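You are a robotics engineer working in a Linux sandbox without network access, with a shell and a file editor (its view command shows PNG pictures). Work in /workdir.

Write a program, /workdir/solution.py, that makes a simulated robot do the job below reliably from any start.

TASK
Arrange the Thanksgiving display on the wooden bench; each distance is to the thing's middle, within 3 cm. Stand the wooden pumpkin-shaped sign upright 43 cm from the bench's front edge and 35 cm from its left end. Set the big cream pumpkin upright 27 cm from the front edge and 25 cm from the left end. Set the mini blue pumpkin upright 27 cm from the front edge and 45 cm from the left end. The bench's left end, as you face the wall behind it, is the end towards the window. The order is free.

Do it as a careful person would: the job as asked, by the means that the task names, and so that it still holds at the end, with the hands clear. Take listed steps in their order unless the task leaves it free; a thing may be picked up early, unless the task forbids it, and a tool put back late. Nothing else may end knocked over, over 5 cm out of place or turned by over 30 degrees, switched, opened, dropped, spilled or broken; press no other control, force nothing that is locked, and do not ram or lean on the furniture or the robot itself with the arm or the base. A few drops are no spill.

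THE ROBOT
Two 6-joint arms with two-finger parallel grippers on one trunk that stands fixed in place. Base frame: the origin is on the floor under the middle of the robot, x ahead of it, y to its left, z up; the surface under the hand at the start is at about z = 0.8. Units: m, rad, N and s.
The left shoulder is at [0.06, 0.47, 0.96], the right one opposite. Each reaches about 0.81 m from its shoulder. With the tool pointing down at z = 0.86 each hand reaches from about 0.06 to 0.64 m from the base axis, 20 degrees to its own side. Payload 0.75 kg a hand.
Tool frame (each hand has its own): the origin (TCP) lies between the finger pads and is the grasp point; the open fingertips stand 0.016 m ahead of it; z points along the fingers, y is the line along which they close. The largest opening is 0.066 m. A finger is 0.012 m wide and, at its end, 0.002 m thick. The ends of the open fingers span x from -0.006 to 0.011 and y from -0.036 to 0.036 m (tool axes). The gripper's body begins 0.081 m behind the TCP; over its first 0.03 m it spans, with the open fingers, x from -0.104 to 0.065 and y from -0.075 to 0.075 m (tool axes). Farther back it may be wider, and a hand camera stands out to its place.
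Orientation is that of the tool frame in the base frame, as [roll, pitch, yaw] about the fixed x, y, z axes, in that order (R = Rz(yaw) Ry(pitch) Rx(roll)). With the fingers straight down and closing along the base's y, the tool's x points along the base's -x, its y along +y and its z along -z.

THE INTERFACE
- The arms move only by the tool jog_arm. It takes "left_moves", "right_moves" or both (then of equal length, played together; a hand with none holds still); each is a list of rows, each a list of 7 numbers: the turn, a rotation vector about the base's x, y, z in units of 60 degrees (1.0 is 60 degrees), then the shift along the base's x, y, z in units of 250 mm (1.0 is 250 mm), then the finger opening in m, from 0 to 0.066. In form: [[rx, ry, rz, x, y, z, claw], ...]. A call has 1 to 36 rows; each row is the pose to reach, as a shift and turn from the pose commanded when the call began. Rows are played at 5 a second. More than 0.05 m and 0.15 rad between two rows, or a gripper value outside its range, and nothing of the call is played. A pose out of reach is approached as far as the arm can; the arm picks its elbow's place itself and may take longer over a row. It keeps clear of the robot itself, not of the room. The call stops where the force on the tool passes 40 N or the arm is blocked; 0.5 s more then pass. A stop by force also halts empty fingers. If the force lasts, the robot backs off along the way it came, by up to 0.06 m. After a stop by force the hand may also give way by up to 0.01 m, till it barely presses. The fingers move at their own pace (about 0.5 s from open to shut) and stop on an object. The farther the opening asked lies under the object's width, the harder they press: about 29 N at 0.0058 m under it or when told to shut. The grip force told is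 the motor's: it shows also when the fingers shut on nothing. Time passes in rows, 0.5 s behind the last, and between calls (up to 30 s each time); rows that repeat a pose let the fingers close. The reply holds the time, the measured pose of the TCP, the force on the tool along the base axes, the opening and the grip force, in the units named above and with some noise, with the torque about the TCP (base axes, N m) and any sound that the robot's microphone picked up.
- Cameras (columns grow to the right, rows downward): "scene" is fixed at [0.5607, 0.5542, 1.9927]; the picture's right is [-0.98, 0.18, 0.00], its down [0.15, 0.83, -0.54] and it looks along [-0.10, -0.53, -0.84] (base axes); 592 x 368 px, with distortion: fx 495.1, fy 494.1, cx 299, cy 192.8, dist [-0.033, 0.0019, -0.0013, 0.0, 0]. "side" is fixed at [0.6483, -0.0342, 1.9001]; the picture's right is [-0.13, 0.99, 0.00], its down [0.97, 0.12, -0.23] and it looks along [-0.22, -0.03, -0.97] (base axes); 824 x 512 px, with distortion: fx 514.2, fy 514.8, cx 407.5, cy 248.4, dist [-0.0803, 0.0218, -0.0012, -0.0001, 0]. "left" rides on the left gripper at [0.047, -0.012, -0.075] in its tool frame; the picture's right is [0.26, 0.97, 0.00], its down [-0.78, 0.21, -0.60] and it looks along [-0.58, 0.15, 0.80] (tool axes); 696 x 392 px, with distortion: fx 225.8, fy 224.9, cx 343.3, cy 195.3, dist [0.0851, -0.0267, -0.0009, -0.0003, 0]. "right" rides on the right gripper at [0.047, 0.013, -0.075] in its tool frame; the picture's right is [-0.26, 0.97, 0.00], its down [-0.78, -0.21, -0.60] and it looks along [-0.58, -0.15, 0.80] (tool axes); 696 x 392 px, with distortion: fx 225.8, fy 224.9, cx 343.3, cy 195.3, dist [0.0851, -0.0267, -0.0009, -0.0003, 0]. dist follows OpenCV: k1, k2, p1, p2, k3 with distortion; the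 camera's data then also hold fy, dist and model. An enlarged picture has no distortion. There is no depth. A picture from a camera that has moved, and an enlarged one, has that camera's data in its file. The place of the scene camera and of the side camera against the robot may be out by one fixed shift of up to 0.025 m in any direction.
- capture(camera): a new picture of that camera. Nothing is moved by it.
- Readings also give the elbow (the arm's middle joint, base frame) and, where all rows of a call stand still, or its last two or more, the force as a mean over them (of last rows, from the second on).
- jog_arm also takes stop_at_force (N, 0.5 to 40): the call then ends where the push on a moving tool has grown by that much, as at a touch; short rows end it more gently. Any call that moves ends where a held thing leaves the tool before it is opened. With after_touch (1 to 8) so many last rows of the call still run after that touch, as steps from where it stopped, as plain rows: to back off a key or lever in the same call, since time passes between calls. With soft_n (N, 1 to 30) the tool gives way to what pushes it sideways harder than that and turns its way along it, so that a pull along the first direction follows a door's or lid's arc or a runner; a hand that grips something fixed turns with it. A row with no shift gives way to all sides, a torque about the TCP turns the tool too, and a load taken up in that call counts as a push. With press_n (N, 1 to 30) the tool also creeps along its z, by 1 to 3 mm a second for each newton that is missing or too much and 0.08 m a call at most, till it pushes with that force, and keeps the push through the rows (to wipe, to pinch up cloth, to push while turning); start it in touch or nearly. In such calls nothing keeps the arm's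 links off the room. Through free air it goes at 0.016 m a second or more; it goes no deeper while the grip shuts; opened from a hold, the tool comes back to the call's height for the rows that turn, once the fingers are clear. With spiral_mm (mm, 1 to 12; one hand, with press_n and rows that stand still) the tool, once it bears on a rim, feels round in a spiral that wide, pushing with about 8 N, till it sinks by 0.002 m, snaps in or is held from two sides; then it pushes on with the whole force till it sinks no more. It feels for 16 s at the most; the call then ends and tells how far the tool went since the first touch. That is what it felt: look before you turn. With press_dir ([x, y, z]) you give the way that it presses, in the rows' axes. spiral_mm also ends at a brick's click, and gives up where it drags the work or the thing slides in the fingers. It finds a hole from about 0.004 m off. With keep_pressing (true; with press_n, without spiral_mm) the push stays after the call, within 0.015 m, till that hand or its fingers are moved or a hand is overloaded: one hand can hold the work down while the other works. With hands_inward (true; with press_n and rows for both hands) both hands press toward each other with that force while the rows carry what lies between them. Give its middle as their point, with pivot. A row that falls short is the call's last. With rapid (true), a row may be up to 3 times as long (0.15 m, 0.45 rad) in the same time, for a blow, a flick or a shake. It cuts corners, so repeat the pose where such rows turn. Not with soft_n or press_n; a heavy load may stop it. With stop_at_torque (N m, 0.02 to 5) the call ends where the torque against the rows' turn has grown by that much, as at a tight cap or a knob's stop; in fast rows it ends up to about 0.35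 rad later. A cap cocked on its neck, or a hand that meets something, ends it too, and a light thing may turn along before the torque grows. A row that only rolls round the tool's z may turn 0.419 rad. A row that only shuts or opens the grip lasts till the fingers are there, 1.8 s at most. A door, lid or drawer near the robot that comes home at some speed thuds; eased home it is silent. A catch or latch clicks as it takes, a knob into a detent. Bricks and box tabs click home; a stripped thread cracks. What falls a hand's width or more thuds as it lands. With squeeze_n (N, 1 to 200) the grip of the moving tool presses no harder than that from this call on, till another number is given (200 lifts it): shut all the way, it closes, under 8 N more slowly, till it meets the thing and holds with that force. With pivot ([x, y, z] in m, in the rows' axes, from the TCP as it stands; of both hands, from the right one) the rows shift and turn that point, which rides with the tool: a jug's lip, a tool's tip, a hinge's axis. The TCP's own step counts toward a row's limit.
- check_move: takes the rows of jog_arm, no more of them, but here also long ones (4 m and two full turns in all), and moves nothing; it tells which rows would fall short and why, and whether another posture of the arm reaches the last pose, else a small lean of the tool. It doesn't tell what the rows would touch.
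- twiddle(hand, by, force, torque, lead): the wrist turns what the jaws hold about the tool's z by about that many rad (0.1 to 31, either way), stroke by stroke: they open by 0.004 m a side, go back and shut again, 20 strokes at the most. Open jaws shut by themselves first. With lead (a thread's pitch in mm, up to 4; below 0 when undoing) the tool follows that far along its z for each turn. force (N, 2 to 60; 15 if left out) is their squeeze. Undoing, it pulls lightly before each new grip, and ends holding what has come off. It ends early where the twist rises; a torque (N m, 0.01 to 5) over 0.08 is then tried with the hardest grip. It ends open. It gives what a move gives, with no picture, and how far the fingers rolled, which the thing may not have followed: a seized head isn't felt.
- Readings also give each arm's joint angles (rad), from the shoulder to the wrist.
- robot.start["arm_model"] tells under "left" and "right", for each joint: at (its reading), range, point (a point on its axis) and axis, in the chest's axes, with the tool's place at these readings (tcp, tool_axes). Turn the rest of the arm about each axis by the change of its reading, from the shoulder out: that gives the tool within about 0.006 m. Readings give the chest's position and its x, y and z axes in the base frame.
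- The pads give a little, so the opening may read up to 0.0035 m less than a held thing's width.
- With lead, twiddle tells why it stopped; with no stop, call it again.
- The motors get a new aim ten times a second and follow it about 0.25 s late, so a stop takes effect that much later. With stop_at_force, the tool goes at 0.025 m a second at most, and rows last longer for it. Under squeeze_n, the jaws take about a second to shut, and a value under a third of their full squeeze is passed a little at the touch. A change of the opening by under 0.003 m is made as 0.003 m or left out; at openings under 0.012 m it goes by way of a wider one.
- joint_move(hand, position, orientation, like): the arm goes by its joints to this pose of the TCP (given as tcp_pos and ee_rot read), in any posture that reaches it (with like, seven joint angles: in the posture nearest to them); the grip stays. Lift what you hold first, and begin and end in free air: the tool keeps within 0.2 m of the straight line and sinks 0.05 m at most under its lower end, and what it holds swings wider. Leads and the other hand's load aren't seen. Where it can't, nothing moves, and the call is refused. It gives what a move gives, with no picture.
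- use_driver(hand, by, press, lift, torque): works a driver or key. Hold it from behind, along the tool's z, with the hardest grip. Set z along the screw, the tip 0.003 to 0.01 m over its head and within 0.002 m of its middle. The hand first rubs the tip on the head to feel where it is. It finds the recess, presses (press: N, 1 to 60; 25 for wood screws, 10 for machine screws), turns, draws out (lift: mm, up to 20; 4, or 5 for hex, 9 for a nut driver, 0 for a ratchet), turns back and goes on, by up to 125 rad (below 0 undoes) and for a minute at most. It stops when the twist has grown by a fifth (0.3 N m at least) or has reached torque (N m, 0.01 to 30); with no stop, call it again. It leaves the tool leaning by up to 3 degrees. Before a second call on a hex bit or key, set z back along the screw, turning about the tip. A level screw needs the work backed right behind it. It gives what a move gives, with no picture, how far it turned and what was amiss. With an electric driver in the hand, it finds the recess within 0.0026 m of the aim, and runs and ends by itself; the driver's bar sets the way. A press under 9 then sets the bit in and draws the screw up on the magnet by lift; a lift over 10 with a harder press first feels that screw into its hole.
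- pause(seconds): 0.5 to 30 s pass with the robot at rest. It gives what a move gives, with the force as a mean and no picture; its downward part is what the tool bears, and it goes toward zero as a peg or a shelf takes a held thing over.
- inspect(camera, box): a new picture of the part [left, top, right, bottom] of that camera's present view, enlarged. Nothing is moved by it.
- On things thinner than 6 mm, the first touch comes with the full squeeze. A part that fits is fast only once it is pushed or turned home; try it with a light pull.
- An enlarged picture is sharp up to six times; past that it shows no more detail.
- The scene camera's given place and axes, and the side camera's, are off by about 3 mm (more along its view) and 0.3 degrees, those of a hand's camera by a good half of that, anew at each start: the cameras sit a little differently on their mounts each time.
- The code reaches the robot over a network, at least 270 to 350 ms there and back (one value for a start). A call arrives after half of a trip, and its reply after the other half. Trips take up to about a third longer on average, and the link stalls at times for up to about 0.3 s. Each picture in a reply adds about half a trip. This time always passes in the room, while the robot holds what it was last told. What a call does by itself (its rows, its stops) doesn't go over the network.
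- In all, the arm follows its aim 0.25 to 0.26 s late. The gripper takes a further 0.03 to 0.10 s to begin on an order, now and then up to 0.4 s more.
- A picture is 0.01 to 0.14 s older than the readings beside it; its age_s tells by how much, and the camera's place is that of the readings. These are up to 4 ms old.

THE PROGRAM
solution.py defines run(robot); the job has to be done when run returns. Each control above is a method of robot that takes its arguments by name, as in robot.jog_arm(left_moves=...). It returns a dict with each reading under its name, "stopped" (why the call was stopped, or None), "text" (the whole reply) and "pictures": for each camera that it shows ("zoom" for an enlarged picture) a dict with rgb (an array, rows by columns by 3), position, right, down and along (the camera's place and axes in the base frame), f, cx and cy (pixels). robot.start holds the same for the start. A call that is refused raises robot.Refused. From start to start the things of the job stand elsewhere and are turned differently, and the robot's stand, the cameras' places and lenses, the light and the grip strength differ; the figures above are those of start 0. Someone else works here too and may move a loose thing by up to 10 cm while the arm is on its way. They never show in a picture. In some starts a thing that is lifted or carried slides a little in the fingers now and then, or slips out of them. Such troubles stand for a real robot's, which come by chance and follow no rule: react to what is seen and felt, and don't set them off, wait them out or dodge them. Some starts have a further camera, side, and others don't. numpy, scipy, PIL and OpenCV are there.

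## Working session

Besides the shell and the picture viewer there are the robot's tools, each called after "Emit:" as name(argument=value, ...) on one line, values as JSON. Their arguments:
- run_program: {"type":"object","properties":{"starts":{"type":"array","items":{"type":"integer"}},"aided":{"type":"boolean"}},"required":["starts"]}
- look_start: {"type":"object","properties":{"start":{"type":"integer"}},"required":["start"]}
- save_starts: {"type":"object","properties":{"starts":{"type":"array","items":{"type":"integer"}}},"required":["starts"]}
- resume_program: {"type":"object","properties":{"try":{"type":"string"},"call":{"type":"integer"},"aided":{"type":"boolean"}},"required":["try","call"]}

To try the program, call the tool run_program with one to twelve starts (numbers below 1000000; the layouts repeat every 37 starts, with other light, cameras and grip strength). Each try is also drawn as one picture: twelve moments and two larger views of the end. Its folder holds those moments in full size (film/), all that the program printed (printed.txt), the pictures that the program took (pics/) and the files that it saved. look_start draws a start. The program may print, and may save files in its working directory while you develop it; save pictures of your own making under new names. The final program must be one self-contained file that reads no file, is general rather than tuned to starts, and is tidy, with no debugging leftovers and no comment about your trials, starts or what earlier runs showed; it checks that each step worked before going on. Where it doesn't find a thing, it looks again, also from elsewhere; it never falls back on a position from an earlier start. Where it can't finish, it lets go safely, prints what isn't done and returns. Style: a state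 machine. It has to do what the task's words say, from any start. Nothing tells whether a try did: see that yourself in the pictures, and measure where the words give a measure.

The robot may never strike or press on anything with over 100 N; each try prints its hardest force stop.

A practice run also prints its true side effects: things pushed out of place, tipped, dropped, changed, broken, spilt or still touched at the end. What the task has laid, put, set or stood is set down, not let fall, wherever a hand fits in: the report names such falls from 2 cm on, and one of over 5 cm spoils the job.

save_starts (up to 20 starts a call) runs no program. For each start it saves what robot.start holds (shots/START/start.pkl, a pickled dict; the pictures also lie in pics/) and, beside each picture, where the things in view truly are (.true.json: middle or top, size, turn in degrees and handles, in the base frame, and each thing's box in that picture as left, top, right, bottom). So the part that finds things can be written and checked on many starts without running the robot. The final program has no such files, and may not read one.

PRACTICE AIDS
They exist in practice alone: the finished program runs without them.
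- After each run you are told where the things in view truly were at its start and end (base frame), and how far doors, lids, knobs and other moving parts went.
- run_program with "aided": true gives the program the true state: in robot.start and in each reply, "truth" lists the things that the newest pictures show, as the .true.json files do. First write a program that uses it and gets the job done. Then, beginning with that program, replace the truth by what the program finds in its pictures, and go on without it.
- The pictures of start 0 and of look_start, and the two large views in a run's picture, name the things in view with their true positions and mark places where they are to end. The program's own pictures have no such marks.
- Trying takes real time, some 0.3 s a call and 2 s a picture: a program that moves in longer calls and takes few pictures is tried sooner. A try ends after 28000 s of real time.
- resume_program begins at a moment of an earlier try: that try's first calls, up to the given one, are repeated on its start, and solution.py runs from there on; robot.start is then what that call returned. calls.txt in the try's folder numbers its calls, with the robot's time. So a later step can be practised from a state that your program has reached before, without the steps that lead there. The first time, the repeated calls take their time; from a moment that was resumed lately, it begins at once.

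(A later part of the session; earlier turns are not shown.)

```bash
cd /workdir && ls && wc -l src/* && cat src/a_head.py src/b_shapes.py src/c_arm.py
```

```text
__pycache__
dev
keep
mont.py
pics
runs
shots
solution.py
src
start0
tab.py
  133 src/a_head.py
  161 src/b_shapes.py
  199 src/c_arm.py
  236 src/d1_view.py
  118 src/d2_sight.py
  227 src/d3_eyes.py
  149 src/e_plan.py
  233 src/f_job.py
 1456 total
"""Arranges the Thanksgiving display: a wooden sign and two pumpkins on the bench.

The bench's edges and the three things are found by fitting their outlines in the
pictures. Each thing is then picked up under the hand camera's guidance, carried low
over the bench, set down by feel and measured again. A thing that one arm cannot bring
all the way is set down in between for the other arm. `Job` is the state machine.
"""
from dataclasses import dataclass, field, replace
from operator import itemgetter

import cv2
import numpy as np
from scipy.spatial.transform import Rotation, Slerp

# Where each thing's middle belongs: metres from the bench's front edge and its left end.
PLACES = {
    "cream pumpkin": (0.27, 0.25),
    "wooden sign": (0.43, 0.35),
    "mini pumpkin": (0.27, 0.45),
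}
TOLERANCE = 0.03
TOP = 0.8  # height of the bench top
CLEAR_HEIGHT = 1.1  # a hand this high passes over everything in the working area
OPEN = 0.066  # largest opening of the fingers
UP = np.array([0.0, 0.0, 1.0])


# ---------------------------------------------------------------------------- geometry

def unit(v):
    return v / np.maximum(np.linalg.norm(v, axis=-1, keepdims=True), 1e-12)


def wrap(angle):
    return (angle + np.pi) % (2 * np.pi) - np.pi


def ramp(value, low, high):
    return np.clip((value - low) / (high - low), 0, 1)


def turned(vector):
    return Rotation.from_rotvec(vector).as_matrix()


def aimed(azimuth, dip):
    """Axes whose x points to the azimuth and dips below level, and whose y stays level."""
    a, d = np.broadcast_arrays(azimuth, dip)
    x = np.stack([np.cos(a) * np.cos(d), np.sin(a) * np.cos(d), -np.sin(d)], -1)
    y = np.stack([-np.sin(a), np.cos(a), 0 * a], -1)
    return np.stack([x, y, np.cross(x, y)], -1)


def grid(*axes):
    return np.stack(np.meshgrid(*axes, indexing="ij"), -1).reshape(-1, len(axes))


@dataclass
class Pose:
    """A place and its axes (as columns); both may carry leading batch dimensions."""
    place: np.ndarray
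    axes: np.ndarray

    @staticmethod
    def standing(x, y, yaw):
        x, y, yaw = np.broadcast_arrays(x, y, yaw)
        return Pose(np.stack([x, y, np.full(x.shape, TOP)], -1), aimed(yaw, 0.0))

    @staticmethod
    def pointing(place, azimuth, pitch):
        """A tool pose with the fingers pitched down from level and closing level."""
        axes = aimed(np.radians(azimuth), np.radians(pitch + 90))
        return Pose(place + 0 * axes[..., 0], axes)

    def __getitem__(self, index):
        return Pose(self.place[index], self.axes[index])

    def __matmul__(self, other):
        return Pose(self.place + (self.axes @ other.place[..., None])[..., 0], self.axes @ other.axes)

    def inverse(self):
        axes = np.swapaxes(self.axes, -1, -2)
        return Pose(-(axes @ self.place[..., None])[..., 0], axes)

    def outer(self, points):
        return self.place[..., None, :] + points @ np.swapaxes(self.axes, -1, -2)

    def inner(self, points):
        return (points - self.place) @ self.axes

    def shifted(self, shift):
        return Pose(self.place + shift, self.axes)

    def backed(self, distance):
        return self.shifted(-distance * self.axes[..., 2])

    def upright(self):
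        """Standing on the bench, at the same spot and with the same heading."""
        return Pose.standing(self.place[0], self.place[1], self.yaw)

    def towards(self, other, count):
        """Evenly spaced poses from this one to the other."""
        t = np.linspace(0, 1, count)
        ends = Rotation.from_matrix(np.array([self.axes, other.axes]))
        return Pose(self.place + t[:, None] * (other.place - self.place), Slerp([0, 1], ends)(t).as_matrix())

    @property
    def yaw(self):
        return np.arctan2(self.axes[..., 1, 0], self.axes[..., 0, 0])

    @property
    def tilt(self):
        return np.arccos(np.clip(self.axes[..., 2, 2], -1, 1))


def tube(nodes):
    """Points on circles around a chain of (x, y, z, radius) nodes."""
    nodes = np.array(nodes)
    along = unit(np.gradient(nodes[:, :3], axis=0))
    first = unit(np.cross(along, [0.1, 1.0, 0.0]))
    second = np.cross(along, first)
    angle = np.linspace(0, 2 * np.pi, 24, endpoint=False)[:, None, None]
    return (nodes[:, :3] + nodes[:, 3:] * (np.cos(angle) * first + np.sin(angle) * second)).reshape(-1, 3)


def distance_to_balls(points, balls):
    return (np.linalg.norm(points[..., None, :] - balls[:, :3], axis=-1) - balls[:, 3]).min(-1)


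def rounded_box(a, b, radius):
    """Signed distance to a rounded rectangle, given the excess over its core on both axes."""
    return np.hypot(np.maximum(a, 0), np.maximum(b, 0)) + np.minimum(np.maximum(a, b), 0) - radius


# ------------------------------------------------------------------------------ shapes
# Each shape has its origin under its middle. Its contours name the picture channel that
# is higher inside of them than outside.

@dataclass
class Grips:
    """The ways to take a thing, in its own axes, and how the fingers work on it."""
    tools: Pose
    costs: np.ndarray
    wide: float  # opening on the way in
    tight: float  # opening asked for when holding
    held: tuple  # range of openings that show it is between the fingers


class Pumpkin:
    """A ring of lobes with a stem that leans or curls towards x."""
    shows_heading = False
    leg = 0.06  # it is measured again each time that it has been carried this far

    def __init__(self, ring, lobe, half, stem, colour, mass):
        self.ring, self.lobe, self.half, self.colour, self.mass = ring, lobe, half, colour, mass
        self.stem = np.array(stem)
        self.middle = np.array([0.0, 0.0, half])
        self.mark, self.mark_radius = self.middle, (ring + lobe + half) / 2
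        up, around = grid(np.radians(np.arange(-90, 91, 10)), np.radians(np.arange(0, 360, 8))).T
        radius = ring + lobe * np.cos(up)
        body = np.c_[radius * np.cos(around), radius * np.sin(around), half * (1 + np.sin(up))]
        self.skin = body[::11]
        self.body, self.extent = body, 1.5 * (ring + lobe)
        self.by_stem = 2 * (ring + lobe) > OPEN
        self.heading_doubt = 2 * self.by_stem
        self.grips = self.stem_grips() if self.by_stem else self.body_grips()

    def body_grips(self):
        azimuth, pitch = grid(np.arange(0, 360, 10), np.arange(45, 91, 9)).T
        tools = Pose.pointing(self.middle + 0.004 * UP, azimuth, pitch)
        return Grips(tools, ((pitch - 72) / 25) ** 2, OPEN, 0.04, (0.046, 0.063))

    def stem_grips(self):
        """The fingers close across the stem's curl, above its tapered foot."""
        side, skew, pitch = grid([0, 180], np.arange(-30, 31, 10), np.arange(45, 91, 9)).T
        tools = Pose.pointing(np.array([0.0075, 0.0, 0.099]), side + skew, pitch).backed(0.006)
        costs = ((pitch - 66) / 25) ** 2 + (skew / 22) ** 2 + 0.4 * (side == 0)
        return Grips(tools, costs, 0.044, 0.0, (0.004, 0.024))

    def body_distance(self, points):
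        core = self.ring + self.lobe - self.half
        return rounded_box(np.hypot(points[..., 0], points[..., 1]) - core,
                           np.abs(points[..., 2] - self.half), self.half)

    def distance(self, points):
        return np.minimum(self.body_distance(points), distance_to_balls(points, self.stem))

    def headings(self, last):
        """Headings worth trying, given the last known pose, if any."""
        return [last.yaw if last else 0.0]

    def ornament(self, view, pose):
        return 0.0

    def contours(self, view, pose, reach):
        """The outlines to look for, as (points, outward picture directions, channel)."""
        found = [(*contour(view, pose, self.body, 60), self.colour + " edge")]
        if self.by_stem and view.scale(pose.place) > 1000 and reach < 0.005:
            points, outward = flanks(view, pose, self.stem, 16)
            front = unhidden(view, pose.outer(points), [(self.body_distance, pose)], 0)
            found.append((points[front], outward[front], "dark edge"))
        return found


class Sign:
    """A pumpkin-shaped slab along x, with a twine stem and a spray of leaves on its -y face."""
    colour, by_stem, shows_heading = "twine", True, True
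    extent, heading_doubt, mass = 0.17, 1, 0.55
    leg = 0.035  # if it slides onto the bench, it is not dragged far enough to topple
    half_thickness = 0.019
    rim = np.array([(0.05, 0.2), (0.07, 0.198), (0.09, 0.192), (0.11, 0.18), (0.127, 0.16), (0.137, 0.135),
                    (0.14, 0.1), (0.139, 0.07), (0.134, 0.045), (0.123, 0.025), (0.11, 0.012), (0.095, 0.003),
                    (0.08, 0.0)])
    stem = np.array([(0.0, 0.0, 0.198, 0.0122), (-0.016, 0.0, 0.239, 0.0122)])
    spray = np.array([(0.03, -0.033, 0.185, 0.018), (0.06, -0.022, 0.2, 0.014), (0.085, -0.022, 0.2, 0.014)])
    middle = np.array([0.0, -0.012, 0.12])
    mark, mark_radius = stem[:, :3].mean(0), 0.016

    def __init__(self):
        rim = np.vstack([self.rim, self.rim * [-1, 1]])
        faces = [np.insert(rim, 1, side * self.half_thickness, axis=1) for side in (-1, 1)]
        self.skin = np.vstack(faces + [face * [0.5, 1, 1] for face in faces] + [self.spray[:, :3] - [0, 0.012, 0]])
        self.faces, self.twine = faces, tube(self.stem)
        self.grips = self.stem_grips()

    def stem_grips(self):
        """The fingers close square to the leaning stem, so that they do not tip the sign."""
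        side, skew, pitch = grid([0, 180], np.arange(-65, 66, 10), np.arange(20, 81, 6)).T
        foot, tip = self.stem[:, :3]
        level = Pose.pointing(foot + 0.6 * (tip - foot), side + skew, pitch)
        z = level.axes[..., 2]
        y = unit(np.cross(tip - foot, z))
        roll = np.arccos(np.clip((y * level.axes[..., 1]).sum(-1), -1, 1))
        tools = Pose(level.place, np.stack([np.cross(y, z), y, z], -1))
        costs = ((pitch - 40) / 25) ** 2 + (roll / 0.4) ** 4
        return Grips(tools[roll < 0.5], costs[roll < 0.5], 0.056, 0.0, (0.014, 0.032))

    def body_distance(self, points):
        profile = rounded_box(np.abs(points[..., 0]) - 0.075, np.abs(points[..., 2] - 0.1) - 0.035, 0.065)
        return rounded_box(profile, np.abs(points[..., 1]) - self.half_thickness, 0)

    def distance(self, points):
        return np.minimum(self.body_distance(points), distance_to_balls(points, np.vstack([self.stem, self.spray])))

    def headings(self, last):
        """Front and back look alike, so a known sign is not taken to be reversed."""
        return last.yaw + np.radians(np.arange(-80, 81, 20)) if last else np.radians(np.arange(0, 360, 20))

    def ornament(self, view, pose):
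        """How well the blue leaf shows where it belongs, which tells front from back."""
        return view.blob_scores("blue", pose.outer(self.spray[1:, :3]), 0.012).max()

    def contours(self, view, pose, reach):
        """The outlines to look for, as (points, outward picture directions, channel)."""
        facing = unit(pose.inner(view.camera.place - 0.1 * UP))[1]
        found = [(*contour(view, pose, self.twine, 40), "twine edge")]
        slab = [(*contour(view, pose, np.vstack(self.faces), 90), "any edge")]
        if abs(facing) > 0.4:
            slab.append((*contour(view, pose, self.faces[int(facing > 0)], 70), "dark edge"))
        for points, outward, channel in slab:
            bare = distance_to_balls(points, np.vstack([self.stem, self.spray])) > 0.012
            if abs(facing) < min(0.4, 0.08 + 15 * reach):  # seen this flat, lettering and shadow run into the face's edges
                bare &= np.sign(facing) * points[:, 1] < 0.9 * self.half_thickness
            found.append((points[bare], outward[bare], channel))
        return found


SHAPES = {
    "cream pumpkin": Pumpkin(0.025, 0.0365, 0.043, colour="cream", mass=0.28, stem=[
        (0.0, 0.0, 0.079, 0.0095), (0.005, 0.0, 0.096, 0.006), (0.014, -0.001, 0.104, 0.0043),
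        (0.025, -0.001, 0.107, 0.0035), (0.033, 0.001, 0.102, 0.0027)]),
    "wooden sign": Sign(),
    "mini pumpkin": Pumpkin(0.011, 0.0175, 0.0235, colour="blue", mass=0.05, stem=[
        (0.0, 0.0, 0.043, 0.005), (0.004, 0.0, 0.057, 0.0035)]),
}


@dataclass
class Thing:
    name: str
    shape: object
    pose: Pose = None  # where it was last seen standing
    seen: bool = False
    goal: np.ndarray = None
    plans: list = field(default_factory=list)  # all that were begun for it

    @property
    def miss(self):
        """How far its middle is from where it belongs."""
        return np.linalg.norm(self.pose.outer(self.shape.middle[None])[0, :2] - self.goal[:2])

    def at_goal(self, yaw):
        centred = Pose.standing(self.goal[0], self.goal[1], yaw)
        return centred.shifted(-centred.axes @ (self.shape.middle * [1, 1, 0]))


# -------------------------------------------------------------------------------- arms

class Link:
    """The robot together with its latest readings."""

    def __init__(self, robot):
        self.robot = robot
        self.reading = robot.start

    def jog(self, side, rows):
        """Plays the rows; false if they were refused."""
        try:
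            self.reading = self.robot.jog_arm(**{side + "_moves": rows.tolist()})
        except self.robot.Refused:
            return False
        return True

    def picture(self, camera):
        return self.robot.capture(camera=camera)["pictures"][camera]

    def enlargement(self, camera, box):
        """The enlarged picture, or None if it was refused."""
        try:
            return self.robot.inspect(camera=camera, box=[int(value) for value in box])["pictures"]["zoom"]
        except self.robot.Refused:
            return None


# Balls (x, y, z, radius) that fill the gripper's body and its camera, in the tool's axes.
GRIPPER = np.array([(0.0, -0.05, -0.105, 0.03), (0.0, 0.0, -0.105, 0.03), (0.0, 0.05, -0.105, 0.03),
                    (-0.04, 0.0, -0.11, 0.03), (-0.078, 0.0, -0.108, 0.036), (0.05, 0.0, -0.085, 0.02),
                    (0.0, 0.0, -0.15, 0.045), (0.0, 0.0, -0.2, 0.045)])


def hand_balls(opening):
    """Balls that fill the fingers and the gripper."""
    finger = [(0.002, 0.002, 0.011, 0.006), (0.002, 0.005, -0.002, 0.009), (0.001, 0.01, -0.02, 0.014),
              (0.002, 0.017, -0.045, 0.021), (0.002, 0.02, -0.07, 0.024)]
    return np.vstack([[(x, side * (opening / 2 + y), z, r) for x, y, z, r in finger for side in (-1, 1)], GRIPPER])


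class Arm:
    """One arm. Its joints sag and stick, so every aim leads the wanted joint angles.

    Angles here are geometric: azimuth, upper arm dip, elbow bend, then roll, pitch, roll.
    """
    UPPER, FORE, HAND = 0.306, 0.3, 0.2
    FRICTION = np.array([0.003, 0.0185, 0.007, 0.0033, 0.0037, 0.0035])  # lag of each joint, rad
    SAG = 0.04  # rad at the shoulder for each metre of reach
    LOAD_SAG, LOAD_FRICTION = 0.055, 0.7  # sag, and share of friction, that each kilogram adds
    TO_WRIST = np.array([[0.0, 0.0, -1.0], [0.0, 1.0, 0.0], [1.0, 0.0, 0.0]])

    def __init__(self, link, side):
        self.link, self.side = link, side
        self.outward = 1 if side == "left" else -1
        self.shoulder = np.array(link.reading["chest position"]) + [0.06, 0.47 * self.outward, 0.0]
        self.rest = Pose.pointing(np.array([0.3, 0.56 * self.outward, CLEAR_HEIGHT]), 0, 90)
        self.claw = OPEN
        self.load = 0.0  # kg in the hand
        self.sag = self.SAG  # the sag that the present aim allows for

    @property
    def tool(self):
        reading = self.link.reading
        return Pose(np.array(reading[self.side + "_tcp_pos"]),
                    Rotation.from_euler("xyz", reading[self.side + "_ee_rot"]).as_matrix())

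    @property
    def opening(self):
        return self.link.reading[self.side + "_grip_width"]

    def wrist(self, tool):
        return tool.backed(self.HAND).place - self.shoulder

    def span(self, tool):
        return np.linalg.norm(self.wrist(tool), axis=-1)

    def joints(self, tool):
        wrist, span = self.wrist(tool), self.span(tool)
        upper, fore = self.UPPER, self.FORE
        azimuth = np.arctan2(wrist[..., 1], wrist[..., 0])
        dip = -np.arcsin(wrist[..., 2] / span)
        dip -= np.arccos(np.clip((upper ** 2 + span ** 2 - fore ** 2) / (2 * upper * span), -1, 1))
        bend = np.arccos(np.clip((span ** 2 - upper ** 2 - fore ** 2) / (2 * upper * fore), -1, 1))
        m = np.swapaxes(aimed(azimuth, dip + bend), -1, -2) @ tool.axes @ self.TO_WRIST
        return np.stack([azimuth, dip, bend, np.arctan2(m[..., 1, 0], -m[..., 2, 0]),
                         np.arccos(np.clip(m[..., 0, 0], -1, 1)), np.arctan2(m[..., 0, 1], m[..., 0, 2])], -1)

    def elbow(self, joints):
        return self.shoulder + self.UPPER * aimed(joints[..., 0], joints[..., 1])[..., 0]

    def tool_at(self, joints):
        fore = aimed(joints[..., 0], joints[..., 1] + joints[..., 2])
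        hand = fore @ Rotation.from_euler("XYX", joints[..., 3:]).as_matrix()
        return Pose(self.elbow(joints) + self.FORE * fore[..., 0] + self.HAND * hand[..., 0], hand @ self.TO_WRIST.T)

    def strain(self, tool):
        """How awkward the poses are; infinite if out of reach or near a joint's limit."""
        q, span = self.joints(tool), self.span(tool)
        roll = np.maximum(np.abs(q[..., 3]) + 1.0, np.abs(q[..., 5]))
        fine = (span > 0.22) & (span < 0.585) & (q[..., 1] < -0.18) & (roll < 2.9)
        fine &= (q[..., 4] > 0.2) & (q[..., 4] < 2.12)
        cost = 6 * ramp(span, 0.47, 0.585) ** 4 + 8 * ramp(span, 0.565, 0.585) ** 2 + 0.1 * q[..., 3] ** 2
        cost += 2 * ramp(-q[..., 4], -0.5, -0.2) ** 2 + ramp(q[..., 4], 1.9, 2.12) + ramp(roll, 2.2, 2.9)
        return np.where(fine, cost, np.inf)

    def balls(self, tool, opening=OPEN):
        """Centres and radii of balls that fill the hand and the forearm."""
        hand = hand_balls(opening)
        elbow = self.elbow(self.joints(tool))[..., None, :]
        wrist = tool.backed(self.HAND).place[..., None, :]
        forearm = wrist + np.linspace(0.2, 1, 5)[:, None] * (elbow - wrist)
        return np.concatenate([tool.outer(hand[:, :3]), forearm], -2), np.r_[hand[:, 3], [0.04] * 5]

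    def jog(self, rows):
        """True if the rows were played to their end. A stop resets the aim to where the hand is."""
        taken = self.link.jog(self.side, rows)
        if taken and self.link.reading["stopped"]:
            self.sag = 0.0
            return False
        return taken

    def reach(self, tool):
        return np.linalg.norm((tool.place - self.shoulder)[..., :2], axis=-1)

    def follow(self, path, speed):
        """Moves smoothly along dense poses that begin at the present one; true if it got through."""
        q = np.unwrap(self.joints(path), axis=0)
        turns = Rotation.from_matrix(path.axes[1:] @ np.swapaxes(path.axes[:-1], 1, 2)).magnitude()
        length = max(np.linalg.norm(np.diff(path.place, axis=0), axis=1).sum(), 0.3 * turns.sum())
        t = np.r_[0, np.linspace(0, 1, max(3, int(1.5 * length / (0.2 * speed)) + 2)), 1, 1, 1]
        index = np.round((3 * t ** 2 - 2 * t ** 3) * (len(q) - 1)).astype(int)

        # The first aim is the present one. The last one gives up the lead, so that the joints rest unstrained.
        lead = np.clip(np.gradient(q, axis=0)[index] * len(q) / 0.003, -1, 1)
        lead[[0, -1]] = 0
        sag = np.interp(np.arange(len(t)), [0, 4], [self.sag, self.SAG + self.LOAD_SAG * self.load])
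        q = q[index] + self.FRICTION * (1 + self.LOAD_FRICTION * self.load) * lead
        q[:, 1] -= sag * self.reach(path)[index]
        aims = self.tool_at(q)
        for part in np.array_split(np.arange(1, len(t)), len(t) // 36 + 1):
            origin = aims[part[0] - 1]
            turn = Rotation.from_matrix(aims.axes[part] @ origin.axes.T).as_rotvec() / np.radians(60)
            if not self.jog(np.c_[turn, (aims.place[part] - origin.place) / 0.25, np.full(len(part), self.claw)]):
                return False
            self.sag = sag[-1]
        return True

    def line(self, goal, speed):
        return self.follow(self.tool.towards(goal, 200), speed)

    def join(self, path, speed):
        """Follows a path that begins near the present pose, easing onto it on the way."""
        tool, start = self.tool, path[0]
        fade = np.linspace(1, 0, len(path.place))[:, None] ** 2
        shift, twist = tool.place - start.place, Rotation.from_matrix(tool.axes @ start.axes.T).as_rotvec()
        return self.follow(Pose(path.place + fade * shift, turned(fade * twist) @ path.axes), speed)

    def retreat(self, goal, speed):
        """Goes straight to a goal in the clear, and on again if friction was taken for a collision."""
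        return any(self.line(goal, speed) for _ in range(3))

    def settle(self, goal, speed):
        """Goes straight to the goal and takes out what the joints fall short."""
        for _ in range(3):
            if not self.line(goal, speed):
                return False
            if np.linalg.norm(self.tool.place - goal.place) < 0.0025:
                break
        return True

    def swing(self, goal):
        """Goes to the goal with all joints turning evenly, without dipping on the way."""
        path = self.tool_at(np.linspace(self.joints(self.tool), self.joints(goal), 200))
        height = path.place[:, 2]
        path.place[:, 2] = np.maximum(height, np.linspace(height[0], height[-1], len(height)))
        return self.follow(path, 0.16)

    def above(self, tool):
        """The tool raised clear of everything on the bench, and drawn in to stay within easy reach."""
        tool = tool.shifted(np.maximum(CLEAR_HEIGHT - tool.place[..., 2:], 0) * UP)
        wrist = self.wrist(tool)
        level = wrist * [1, 1, 0]
        excess = np.linalg.norm(level, axis=-1) - np.sqrt(np.maximum(0.53 ** 2 - wrist[..., 2] ** 2, 0))
        return tool.shifted(-np.maximum(excess, 0)[..., None] * unit(level))

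    def unload(self, short):
        """Hands the load over to the bench, which has kept the hand this far above its aim."""
        rise = short - (self.sag - self.SAG) * self.reach(self.tool) ** 2
        self.load, self.sag = 0.0, self.SAG
        return self.jog(np.array([[0, 0, 0, 0, 0, share * rise / 0.25, self.claw] for share in (0.3, 0.7, 1)]))

    def grip(self, claw, seconds=0.8):
        rows = np.zeros((round(5 * seconds) + 3, 7))
        rows[:, 6] = np.r_[np.linspace(self.opening, claw, len(rows) - 2)[1:], claw, claw, claw].clip(0, OPEN)
        self.claw = claw
        return self.jog(rows)
```

```bash
cd /workdir && cat src/f_job.py
```

```text
# ----------------------------------------------------------------------- state machine

class Job:
    """Each state does one step, checks it, and returns the next state."""
    GOOD_ENOUGH = 0.014  # a thing measured farther than this from its place is moved again
    LIFT = 0.014  # things are carried so low that a slip does no harm
    LEAN = np.radians(2.5)
    MAX_TRIES = 16
    # Places (x, y) with azimuth and pitch from which the left hand's camera overlooks the bench.
    LOOKOUTS = [((0.24, 0.2), -15, 90), ((0.33, 0.16), -75, 90), ((0.32, 0.13), -15, 90), ((0.36, 0.15), -25, 72),
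                ((0.46, 0.26), -15, 85)]

    def __init__(self, robot):
        self.link = Link(robot)
        self.arms = [Arm(self.link, side) for side in ("left", "right")]
        self.things = [Thing(name, SHAPES[name]) for name in PLACES]
        self.eyes = Eyes(self.link, self.arms, self.things)
        self.plan = self.guide = None
        self.legs = 0  # legs of the route that may still be tried
        self.opening = OPEN  # of the fingers, as they took hold

    def run(self):
        state = self.survey
        while state:
            state = state()

    # Steps that several states share.

    def holding(self):
        low, high = self.plan.thing.shape.grips.held
        return low < self.plan.arm.opening < high

    def lookouts(self, arm):
        """Brings the hand to one lookout after the other."""
        arm.grip(OPEN, 0.4)
        for (x, y), azimuth, pitch in self.LOOKOUTS:
            place = np.array([x, y * arm.outward, CLEAR_HEIGHT + 0.02])
            if arm.swing(Pose.pointing(place, azimuth * arm.outward, pitch)):
                yield

    def load_secure(self):
        return abs(self.plan.arm.opening - self.opening) < 0.0025 and self.guide.look_at_load()

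    def touches_down(self):
        self.guide.look_at_load()
        return self.guide.load.place[2] < TOP + 0.004

    def steer(self, pose, within):
        """Brings the held thing upright to the pose, going by the cameras; false if the hold is lost."""
        for _ in range(4):
            now = self.guide.load
            if np.linalg.norm(now.place - pose.place) < within and now.tilt < self.LEAN:
                break
            self.plan.arm.line(self.guide.aim(pose), 0.04)
            if not self.load_secure():
                return False
        return True

    # The states.

    def survey(self):
        """Finds the bench's edges, and from them where each thing belongs."""
        self.arms[1].swing(self.arms[1].rest)
        views = []
        for arm in self.arms:
            views += [self.eyes.hand_view(arm) for _ in self.lookouts(arm)]
            arm.swing(arm.rest)
            if self.eyes.survey(views):
                break
        if self.eyes.bench is None:
            return self.finish
        for thing in self.things:
            from_front, from_left = PLACES[thing.name]
            thing.goal = self.eyes.bench.outer(np.array([[from_front, -from_left, 0.0]]))[0]
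        return self.inspect

    def inspect(self):
        """Measures all things with both hands out of the way."""
        self.eyes.look()
        return self.choose if all(thing.seen for thing in self.things) else self.search

    def search(self):
        """Looks with the hands' cameras for what the fixed ones do not show."""
        for arm in self.arms:
            if not all(thing.seen for thing in self.things):
                for _ in self.lookouts(arm):
                    self.eyes.look_from(arm)
                    if all(thing.seen for thing in self.things):
                        break
                arm.swing(arm.rest)
        return self.choose

    def choose(self):
        """Plans the next move; if the things block each other, one is moved aside."""
        due = [thing for thing in self.things
               if thing.seen and thing.miss > self.GOOD_ENOUGH and len(thing.plans) < self.MAX_TRIES]
        for aside in (False, True):
            for thing in due:
                if not (aside and thing.miss < TOLERANCE):
                    self.eyes.study(thing)
                    self.plan = Planner(self.arms, self.eyes.bench, thing, self.things).plan(aside)
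                    if self.plan:
                        thing.plans.append(self.plan)
                        return self.approach
        return self.finish

    def approach(self):
        """Comes down in front of the grip, and turns back if anything was moved meanwhile."""
        arm, thing = self.plan.arm, self.plan.thing
        near = (thing.pose @ self.plan.grip).backed(STAND_OFF)
        arm.grip(thing.shape.grips.wide, 0.4)
        if not arm.swing(arm.above(near)) or self.eyes.look():
            return self.park
        return self.align if arm.line(near, 0.1) and not self.eyes.look() else self.rise

    def align(self):
        """Closes in on the grip under the hand camera's guidance."""
        arm, thing = self.plan.arm, self.plan.thing
        guide = self.guide = Guide(self.eyes, arm, thing, self.plan.grip)
        if not guide.look_ahead():
            return self.rise
        for back in (0.05, 0.025):
            if not arm.line(guide.aim(thing.pose).backed(back), 0.06) or not guide.look_ahead():
                return self.withdraw
        return self.take if arm.settle(guide.aim(thing.pose), 0.04) else self.withdraw

    def take(self):
        arm, thing, guide = self.plan.arm, self.plan.thing, self.guide
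        if not guide.look_ahead():
            return self.withdraw
        if np.linalg.norm(guide.aim(thing.pose).place - arm.tool.place) > 0.003:
            arm.settle(guide.aim(thing.pose), 0.03)
        guide.grip = guide.taken = thing.pose.inverse() @ guide.tool
        arm.grip(thing.shape.grips.tight, 1.2)
        self.opening = arm.opening
        return self.lift if self.holding() else self.release

    def lift(self):
        arm = self.plan.arm
        arm.load = self.plan.thing.shape.mass
        arm.line(arm.tool.shifted(self.LIFT * UP), 0.03)
        self.legs = self.plan.run[-1] // self.plan.thing.shape.leg + 6
        return self.carry if self.load_secure() else self.level

    def carry(self):
        """Follows the next leg of the route, as long as the load is secure and its neighbours stay put."""
        plan, guide = self.plan, self.guide
        others = [thing for thing in self.things if thing is not plan.thing]
        route = plan.route.shifted(self.LIFT * UP)
        here = np.argmin(travel(route, guide.load))
        self.legs -= 1
        if self.legs < 0 or not self.steer(route[here], 0.008) or self.eyes.locate(others):
            return self.level
        left = plan.run[-1] - plan.run[here]
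        if left > 0.005:
            legs = np.ceil(left / guide.shape.leg)
            leg = route[here:np.searchsorted(plan.run, plan.run[here] + left / legs) + 1]
            arrived = plan.arm.join(guide.aim(leg), 0.05) and legs == 1
            if not self.load_secure():
                return self.level
            if not arrived:
                return self.carry
        plan.done = self.steer(route[-1].shifted(-0.004 * UP), 0.006)
        return self.set_down if plan.done else self.level

    def level(self):
        """After a carry was cut short, brings the load upright over its foot, or it would topple when let go."""
        for _ in range(5):
            if not self.holding():
                return self.release
            self.guide.find_load()
            load = self.guide.load
            if load.tilt < self.LEAN:
                break
            height = np.clip(load.outer(self.guide.shape.skin)[:, 2].min() - TOP, 0.002, self.LIFT)
            self.plan.arm.line(self.guide.aim(load.upright().shifted(height * UP)), 0.03)
        return self.set_down

    def set_down(self):
        """Lowers the load until the hand falls short of its aim, which shows that the bench bears it."""
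        arm = self.plan.arm
        tool, short = arm.tool, 0.0
        most = 0.1 * arm.reach(tool) ** 2  # the arm gives this much when it presses with some 15 N
        for _ in range(12):
            height = arm.tool.place[2] - 0.006
            if not self.holding() or short > most or short > 0.005 and self.touches_down():
                break
            if arm.line(tool.shifted((height - tool.place[2]) * UP), 0.02):
                short += arm.tool.place[2] - height
            else:
                short = 0.0
        arm.unload(short)
        return self.release

    def release(self):
        thing = self.plan.thing
        thing.pose = self.guide.load.upright()
        self.plan.arm.grip(thing.shape.grips.wide, 1.6)
        return self.withdraw

    def withdraw(self):
        arm = self.plan.arm
        return self.rise if arm.retreat(arm.tool.backed(STAND_OFF).shifted(0.01 * UP), 0.06) else self.stuck

    def rise(self):
        arm = self.plan.arm
        return self.park if arm.retreat(arm.above(arm.tool), 0.12) else self.stuck

    def park(self):
        self.plan.arm.swing(self.plan.arm.rest)
        return self.inspect

    def stuck(self):
        """The open hand cannot get away; forcing it would only knock things over."""
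        print(f"Not done: the {self.plan.arm.side} hand is blocked near the {self.plan.thing.name}.")
        return self.finish

    def finish(self):
        """Tells what is not done."""
        if self.eyes.bench is None:
            print("Not done: the bench's edges were not found, so nothing was moved.")
            return
        for thing in self.things:
            if not thing.seen:
                print(f"Not done: the {thing.name} was not found standing upright.")
            elif thing.miss > TOLERANCE:
                print(f"Not done: the {thing.name} stands {100 * thing.miss:.0f} cm from its place.")


def run(robot):
    Job(robot).run()
```

```bash
cd /workdir && cat src/e_plan.py src/d3_eyes.py
```

```text
# ---------------------------------------------------------------------------- planning

STAND_OFF = 0.09  # the hand comes in along its fingers from this far


@dataclass
class Plan:
    """One arm takes a thing with one grip and carries it along a route."""
    thing: Thing
    arm: Arm
    grip: Pose
    route: Pose
    done: bool = False

    @property
    def run(self):
        """The travel from the route's start to each of its poses."""
        return np.r_[0, np.cumsum(travel(self.route[:-1], self.route[1:]))]


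def travel(first, second):
    """How far apart standing poses are, with a turn counted as the way of a point 0.1 m out."""
    return np.linalg.norm(second.place - first.place, axis=-1) + 0.1 * np.abs(wrap(second.yaw - first.yaw))


def crowding(clearance, roomy):
    """Cost of passing close to something."""
    return np.where(clearance > 0.004, 4 * ramp(-clearance, -roomy, 0) ** 3, np.inf)


class Planner:
    """Chooses the arm, the grip, the heading and the route that keep most room to spare."""
    RELAY_COST = 3.0
    # Places (x, y) where a thing may be set down in between, with the turn that it is given.
    STOPS = grid(np.arange(0.34, 0.63, 0.055), np.arange(-0.15, 0.16, 0.05), np.radians([-50, -25, 0, 15, 30, 50]))

    def __init__(self, arms, bench, thing, things):
        self.arms, self.bench, self.thing, self.shape = arms, bench, thing, thing.shape
        self.others = [(t.shape, t.pose) for t in things if t is not thing and t.pose is not None]
        self.reserved = [(t.shape, t.at_goal(bench.yaw)) for t in things
                         if t is not thing and isinstance(t.shape, Pumpkin)]
        grips = self.shape.grips
        own = (self.shape.distance(grips.tools.outer(GRIPPER[:, :3])) - GRIPPER[:, 3]).min(-1)
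        self.grips, self.own_costs = grips.tools, grips.costs + crowding(own - 0.006, 0.015)

    def setbacks(self, arm):
        """Cost of each grip for being like one with which this arm did not get through."""
        angles = [Rotation.from_matrix(self.grips.axes @ plan.grip.axes.T).magnitude()
                  for plan in self.thing.plans if plan.arm is arm and not plan.done]
        return sum(0.5 + np.exp(-(angle / 0.25) ** 2) for angle in angles)

    def drawing_in(self, first, second):
        """Cost of shortening a long arm's span under a heavy load: its friction then reads as a collision."""
        shortening = np.maximum(first, 0.49) - np.maximum(second, 0.49)
        return 250 * ramp(self.shape.mass, 0.3, 0.5) * np.maximum(shortening, 0)

    def thing_clearance(self, poses, obstacles):
        clearance = np.ones(poses.place.shape[:-1])
        for shape, pose in obstacles:
            mine = shape.distance(pose.inner(poses.outer(self.shape.skin)))
            theirs = self.shape.distance(poses.inverse().outer(pose.outer(shape.skin)))
            clearance = np.minimum(clearance, np.minimum(mine.min(-1), theirs.min(-1)))
        return clearance

    def hand_clearance(self, arm, tools):
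        centres, radii = arm.balls(tools, self.shape.grips.wide)
        clearance = np.ones(tools.place.shape[:-1])
        for shape, pose in self.others:
            clearance = np.minimum(clearance, (shape.distance(pose.inner(centres)) - radii).min(-1))
        return clearance

    def grip_costs(self, arm, poses):
        """The cost of going in to and out of every grip (columns) at every pose (rows)."""
        tools = poses[:, None] @ self.grips[None]
        costs = arm.strain(tools) + self.own_costs + self.setbacks(arm) / 2
        fine = np.isfinite(costs)
        tools = tools[fine]
        near = tools.backed(STAND_OFF)
        high = arm.above(near)
        way = [tools, tools.backed(STAND_OFF / 2), near]
        way += [near.shifted(k * (high.place - near.place)) for k in (0.33, 0.67, 1)]
        costs[fine] += 0.3 * np.max([arm.strain(pose) for pose in way], axis=0)
        costs[fine] += crowding(np.min([self.hand_clearance(arm, pose) for pose in way], axis=0), 0.05)
        return costs

    def route(self, arm, grip, end):
        """The best curve from where the thing stands to the end pose, and what it costs."""
        start = self.thing.pose
        share, angle, size = grid([0.1, 0.5, 0.9], np.radians(np.arange(0, 360, 45)), [0, 0.08, 0.16, 0.3]).T
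        bends = start.place + share[:, None] * (end.place - start.place) + size[:, None] * aimed(angle, 0.0)[..., 0]

        def curve(bend, count):
            t = np.linspace(0, 1, count)[:, None]
            place = (1 - t) ** 2 * start.place + 2 * t * (1 - t) * bend[..., None, :] + t ** 2 * end.place
            return Pose.standing(place[..., 0], place[..., 1], start.yaw + t[:, 0] * wrap(end.yaw - start.yaw))

        curves = curve(bends, 24)
        tools = curves @ grip
        clearance = np.minimum(self.thing_clearance(curves, self.others), self.hand_clearance(arm, tools))
        clearance += np.maximum(0.008 - clearance[:, :1], 0)
        depth = self.bench.inner(curves.place)[..., 0]
        costs = arm.strain(tools) + 3 * crowding(clearance, 0.06)
        costs += 100 * np.maximum(np.minimum(depth[:, :1], 0.12) - depth, 0)
        costs += 100 * np.maximum(depth - np.maximum(depth[:, :1], 0.46), 0)
        costs[np.abs(np.diff(arm.joints(tools), axis=1)).max((1, 2)) > 0.4] = np.inf
        costs = costs.mean(1) + 5 * np.linalg.norm(np.diff(curves.place, axis=1), axis=-1).sum(1)
        spans = arm.span(tools)
        costs += self.drawing_in(spans[:, :-1], spans[:, 1:]).sum(1) - self.drawing_in(spans[:, 0], spans[:, -1])
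        return curve(bends[np.argmin(costs)], 1000), costs.min()

    def plan(self, aside):
        """The cheapest way to the goal, directly or by way of a stop, or else just aside; or None."""
        start = self.thing.pose
        goals = self.thing.at_goal(start.yaw + np.radians(np.arange(-180, 180, 5)))
        x, y, turn = self.STOPS[np.hypot(*(self.STOPS[:, :2] - start.place[:2]).T) > 0.05].T
        stops = Pose.standing(x, y, start.yaw + turn)
        ends = Pose(np.vstack([goals.place, stops.place]), np.vstack([goals.axes, stops.axes]))
        final = np.arange(len(ends.place)) < len(goals.place)
        turns = 0.6 * wrap(ends.yaw[:, None] - np.r_[start.yaw, goals.yaw]) ** 2

        # These tables run over arms, end poses and grips.
        room = crowding(self.thing_clearance(ends, self.others), 0.05) * 2
        room[final] += 2 * crowding(self.thing_clearance(goals, self.reserved), 0.05)
        at_end = np.array([self.grip_costs(arm, ends) for arm in self.arms]) + room[:, None]
        at_start = np.array([self.grip_costs(arm, start[None]) for arm in self.arms])
        spans = np.array([arm.span(ends[:, None] @ self.grips[None]) for arm in self.arms])
        first_spans = np.array([arm.span(start @ self.grips) for arm in self.arms])[:, None]
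        costs = at_start + at_end + turns[:, :1] + self.drawing_in(first_spans, spans)
        for stop in np.flatnonzero(~final):
            if aside:
                costs[:, stop] += crowding(self.thing_clearance(ends[stop], self.reserved), 0.1)
            else:
                onward = at_end[:, stop, None] + at_end[:, final] + turns[stop, 1:, None]
                onward += self.drawing_in(spans[:, stop, None], spans[:, final])
                costs[:, stop] += self.RELAY_COST * (1 + sum(plan.done for plan in self.thing.plans)) + onward.min()

        best, lowest = None, np.inf
        for flat in np.argsort(costs, axis=None)[:200:4]:
            side, end, index = np.unravel_index(flat, costs.shape)
            if costs[side, end, index] + 0.5 >= lowest:
                break
            grip = self.grips[index]
            route, cost = self.route(self.arms[side], grip, ends[end])
            if costs[side, end, index] + cost < lowest:
                best = Plan(self.thing, self.arms[side], grip, route)
                lowest = costs[side, end, index] + cost
        return best


# -------------------------------------------------------------------------------- eyes

ALL_ROUND = np.radians(np.arange(0, 360, 8))


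class Eyes:
    """Keeps the poses of the bench and the things up to date, in the frame of the fixed cameras."""

    def __init__(self, link, arms, things):
        self.link, self.arms, self.things = link, arms, things
        pictures = link.reading["pictures"]
        self.mounts = {name: Unknown(camera_pose(pictures[name]), 0.012, 0.3)
                       for name in ("scene", "side") if name in pictures}
        self.wood = {}  # the bench's colour in each camera
        self.views = {}  # the latest view of each fixed camera
        self.bench = None
        for camera in self.mounts:
            self.fixed_view(camera, pictures[camera])
        for arm in arms:
            self.hand_view(arm)

    def developed(self, camera, view):
        if camera not in self.wood:
            self.wood[camera] = view.wood_colour()
        view.develop(self.wood[camera])
        return view

    def fixed_view(self, camera, picture):
        mount = self.mounts[camera]
        view = View(picture, mount.shared_with(camera_pose(picture), mount.pivot))
        for arm in self.arms:
            view.hide_arm(arm)
        return self.developed(camera, view)

    def fixed_views(self):
        self.views = {camera: self.fixed_view(camera, self.link.picture(camera)) for camera in self.mounts}
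        return list(self.views.values())

    def enlarged_views(self, thing):
        middle, views = thing.pose.outer(thing.shape.middle[None]), []
        for camera, view in self.views.items():
            centre, half = view.project(middle), thing.shape.extent * view.scale(middle)
            box = np.vstack([centre - half, centre + half]).clip(0, view.size)
            picture = view.shows(centre).all() and self.link.enlargement(camera, box.ravel())
            if picture:
                views.append(self.fixed_view(camera, picture))
        return views

    def hand_view(self, arm, hand=None):
        """A view from the hand, whose true pose is the given unknown or else near its reading."""
        picture = self.link.picture(arm.side)
        hand = hand or Unknown(arm.tool, 0.012, 3)
        camera = arm.tool.inverse() @ camera_pose(picture)
        view = View(picture, hand.shared_with(hand.prior @ camera, hand.pivot))
        view.hide_fingers(camera, arm.opening)
        return self.developed(arm.side, view)

    def blockers(self, thing):
        return [(other.shape.distance, other.pose) for other in self.things
                if other is not thing and other.pose is not None]

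    def survey(self, hand_views):
        """Fits cameras, bench and things to each other; true if both edges were found."""
        views = self.fixed_views() + hand_views
        sightings = {edge: [edge.sight(view) for view in views] for edge in (FRONT_EDGE, LEFT_EDGE)}
        if not all(any(found) for found in sightings.values()):
            return False
        front, left = (next(filter(None, found))[0].body.pose for found in sightings.values())
        bodies = dict.fromkeys(sightings, Unknown.standing(Pose.standing(front.place[0], left.place[1], 0.0), turn=3))
        for thing in self.things:
            found = [outlines for outlines in (sight([view], thing) for view in views) if outlines]
            if found:
                pose = max(found, key=support)[0].body.pose
                sightings[thing.shape] = [outlines for outlines in found if agree(outlines[0].body.pose, pose, 0.08)]
                bodies[thing.shape] = Unknown.standing(pose, turn=thing.shape.shows_heading * 30)
        unknowns = list(dict.fromkeys([*bodies.values(), *(view.mount for view in views)]))
        adjust([replace(outline, body=bodies[shape]) for shape, found in sightings.items()
                for outlines in found for outline in outlines], unknowns)
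        for reach in (0.006, 0.003):
            outlines = [outline for shape, body in bodies.items() for outline in trace(views, shape, body, reach)]
            adjust(outlines, unknowns)
        self.bench = bodies[FRONT_EDGE].pose
        return True

    def look(self):
        """Finds the things with the fixed cameras; true if one is not where it was."""
        self.fixed_views()
        return self.locate(self.things)

    def locate(self, things):
        """Finds these things in the latest fixed views; true if one is not where it was."""
        moved = False
        for thing in things:
            outlines = sight(self.views.values(), thing, self.blockers(thing))
            thing.seen = bool(outlines)
            if outlines:
                moved |= thing.pose is None or not agree(outlines[0].body.pose, thing.pose, 0.015)
                thing.pose = outlines[0].body.pose
        return moved

    def look_from(self, arm):
        """Looks with a hand's camera for the things that the fixed cameras miss."""
        view = self.hand_view(arm)
        known = [(edge.sight(view), self.bench) for edge in (FRONT_EDGE, LEFT_EDGE)]
        known += [(sight([view], thing), thing.pose) for thing in self.things if thing.seen]
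        adjust([replace(outline, body=Unknown(pose, 0, 0)) for outlines, pose in known for outline in outlines or []
                if abs(wrap(outline.body.pose.yaw - pose.yaw)) < 0.5], [view.mount])
        for thing in self.things:
            outlines = not thing.seen and sight([view], thing, self.blockers(thing))
            if outlines:
                thing.seen = True
                if thing.pose is None or not agree(outlines[0].body.pose, thing.pose, TOLERANCE):
                    thing.pose = outlines[0].body.pose

    def study(self, thing):
        """Finds which way the stem points, in enlarged pictures."""
        views = self.enlarged_views(thing) if thing.shape.by_stem else []
        shape, blockers = thing.shape, self.blockers(thing)
        if not views:
            return
        mark = thing.pose.outer(shape.mark[None])[0]
        yaw = thing.pose.yaw if shape.shows_heading else best_heading(views, shape, mark, ALL_ROUND, blockers).yaw
        highest = 0.3
        for turn, doubt in ((0, 0), (np.pi, 0.04 * shape.shows_heading)):
            body = Unknown.standing(marked_at(shape, mark, yaw + turn))
            score = support(fit(views, shape, body, blockers)) - doubt
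            score += np.mean([shape.ornament(view, body.pose) for view in views])
            if score > highest:
                thing.pose, highest = body.pose, score


class Guide:
    """Follows one thing from the hand's way in until it is let go.

    A hand truly lies a centimetre or two and some degrees from where it reads. That error
    is measured against the thing, and taken out of every pose that the arm is sent to.
    """

    def __init__(self, eyes, arm, thing, grip):
        self.eyes, self.arm, self.thing, self.shape = eyes, arm, thing, thing.shape
        self.grip = self.taken = grip  # the tool's pose in the thing's axes: now, and as it took hold
        self.shift, self.twist = np.zeros(3), np.eye(3)  # the error, in base axes and in tool axes
        self.locked = False

    @property
    def tool(self):
        return Pose(self.arm.tool.place + self.shift, self.arm.tool.axes @ self.twist)

    @tool.setter
    def tool(self, true):
        self.shift, self.twist = true.place - self.arm.tool.place, self.arm.tool.axes.T @ true.axes

    @property
    def load(self):
        return self.tool @ self.grip.inverse()

    def aim(self, pose):
        """What the arm must read for the hand to have its grip on the thing at this pose."""
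        tool = pose @ self.grip
        return Pose(tool.place - self.shift, tool.axes @ self.twist.T)

    def likely_shifts(self, view):
        """Shifts of the hand that put the thing's mark on a patch of its colour."""
        expected = self.thing.pose.outer(self.shape.mark[None])[0]
        around = expected[:2] + grid(*[np.arange(-0.07, 0.07, 0.002)] * 2)
        shifts = [expected - mark for mark in blobs(view, self.shape, 2, around)]
        return [shift for shift in shifts if np.linalg.norm(shift) < 0.05]

    def look_ahead(self):
        """Measures the hand against the standing thing; false if that is not where it should be."""
        hand = Unknown(self.tool, 0.004, 1.5) if self.locked else Unknown(self.tool, 0.012, 3)
        view = self.eyes.hand_view(self.arm, hand)
        shifts = [np.zeros(3)] + ([] if self.locked else self.likely_shifts(view))
        depths = np.outer([0, -0.01, 0.01], view.camera.axes[:, 2])
        fits = []
        for start in (shift + depth for shift in shifts for depth in depths):
            hand.error[:] = np.r_[start, 0, 0, 0]
            body = Unknown(self.thing.pose, 0, [0, 0, self.shape.heading_doubt])
            outlines = fit([view], self.shape, body, mounts=[hand], reaches=(0.012, 0.007, 0.004, 0.003, 0.002))
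            mark = body.pose.outer(self.shape.mark[None])
            coloured = self.locked or view.blob_scores(self.shape.colour, mark, self.shape.mark_radius)[0] > 0.25
            fits.append((coloured * support(outlines) - 0.004 * hand.surprise, hand.pose, body.pose))
        score, tool, pose = max(fits, key=merit)
        self.locked = score > 0.2
        if self.locked:
            self.tool, self.thing.pose = tool, pose
        return self.locked

    def look_at_load(self):
        """Measures the held thing in the fingers and over the bench; false if it has slid or is lost."""
        lean = 2 if self.shape.shows_heading else 0.5
        view = self.eyes.hand_view(self.arm, Unknown(self.tool, 0, 0))
        unslid, fits = self.tool @ self.taken.inverse(), []
        for drop in (0, 0.007, 0.014):
            body = Unknown(unslid.shifted(-drop * UP), 0.003 + drop / 3, lean, self.tool.place)
            outlines = fit([view], self.shape, body, reaches=(0.01 + drop / 2, 0.01, 0.006, 0.004, 0.002))
            fits.append((support(outlines) - 0.04 * (drop > 0), body.pose))
        score, pose = max(fits, key=merit)
        if score > 0.2:
            self.grip = pose.inverse() @ self.tool
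        views = self.eyes.fixed_views()
        body = Unknown(self.load, [0.004, 0.004, 0.003 if len(views) > 1 else 0.001], lean, self.tool.place)
        if support(fit(views, self.shape, body, self.eyes.blockers(self.thing), reaches=(0.008, 0.005, 0.003))) > 0.4:
            self.tool = body.pose @ self.grip
        self.thing.pose = self.load
        return score > 0.2 and np.linalg.norm(self.grip.place - self.taken.place) < 0.01

    def find_load(self):
        """Searches widely, with all cameras at once, for a load that has slid and may lean on the bench."""
        hand = Unknown(self.tool, 0.003, 1)
        views = [self.eyes.hand_view(self.arm, hand), *self.eyes.fixed_views()]
        unslid, fits = self.tool @ self.taken.inverse(), []
        swings = [-0.1, 0, 0.1] if self.shape.shows_heading else [0]
        for drop, deeper, swing in grid([0, 0.016], [-0.012, 0, 0.016], swings):
            body = Unknown(unslid, 0.012, 5 if self.shape.shows_heading else 1, self.tool.place)
            body.error[:] = np.r_[-drop * UP - deeper * self.tool.axes[:, 2] * [1, 1, 0], swing * unslid.axes[:, 0]]
            hand.error[:] = 0
            outlines = fit(views, self.shape, body, self.eyes.blockers(self.thing), [hand],
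                           reaches=(0.015, 0.01, 0.006, 0.004, 0.003))
            doubt = 0.005 * (body.surprise + hand.surprise) + ramp(body.pose.tilt, 0.17, 0.4)
            fits.append((support(outlines) - doubt, hand.pose, body.pose))
        score, tool, pose = max(fits, key=merit)
        if score > 0.3:
            self.tool, self.grip = tool, pose.inverse() @ tool
        self.thing.pose, self.taken = self.load, self.grip
```

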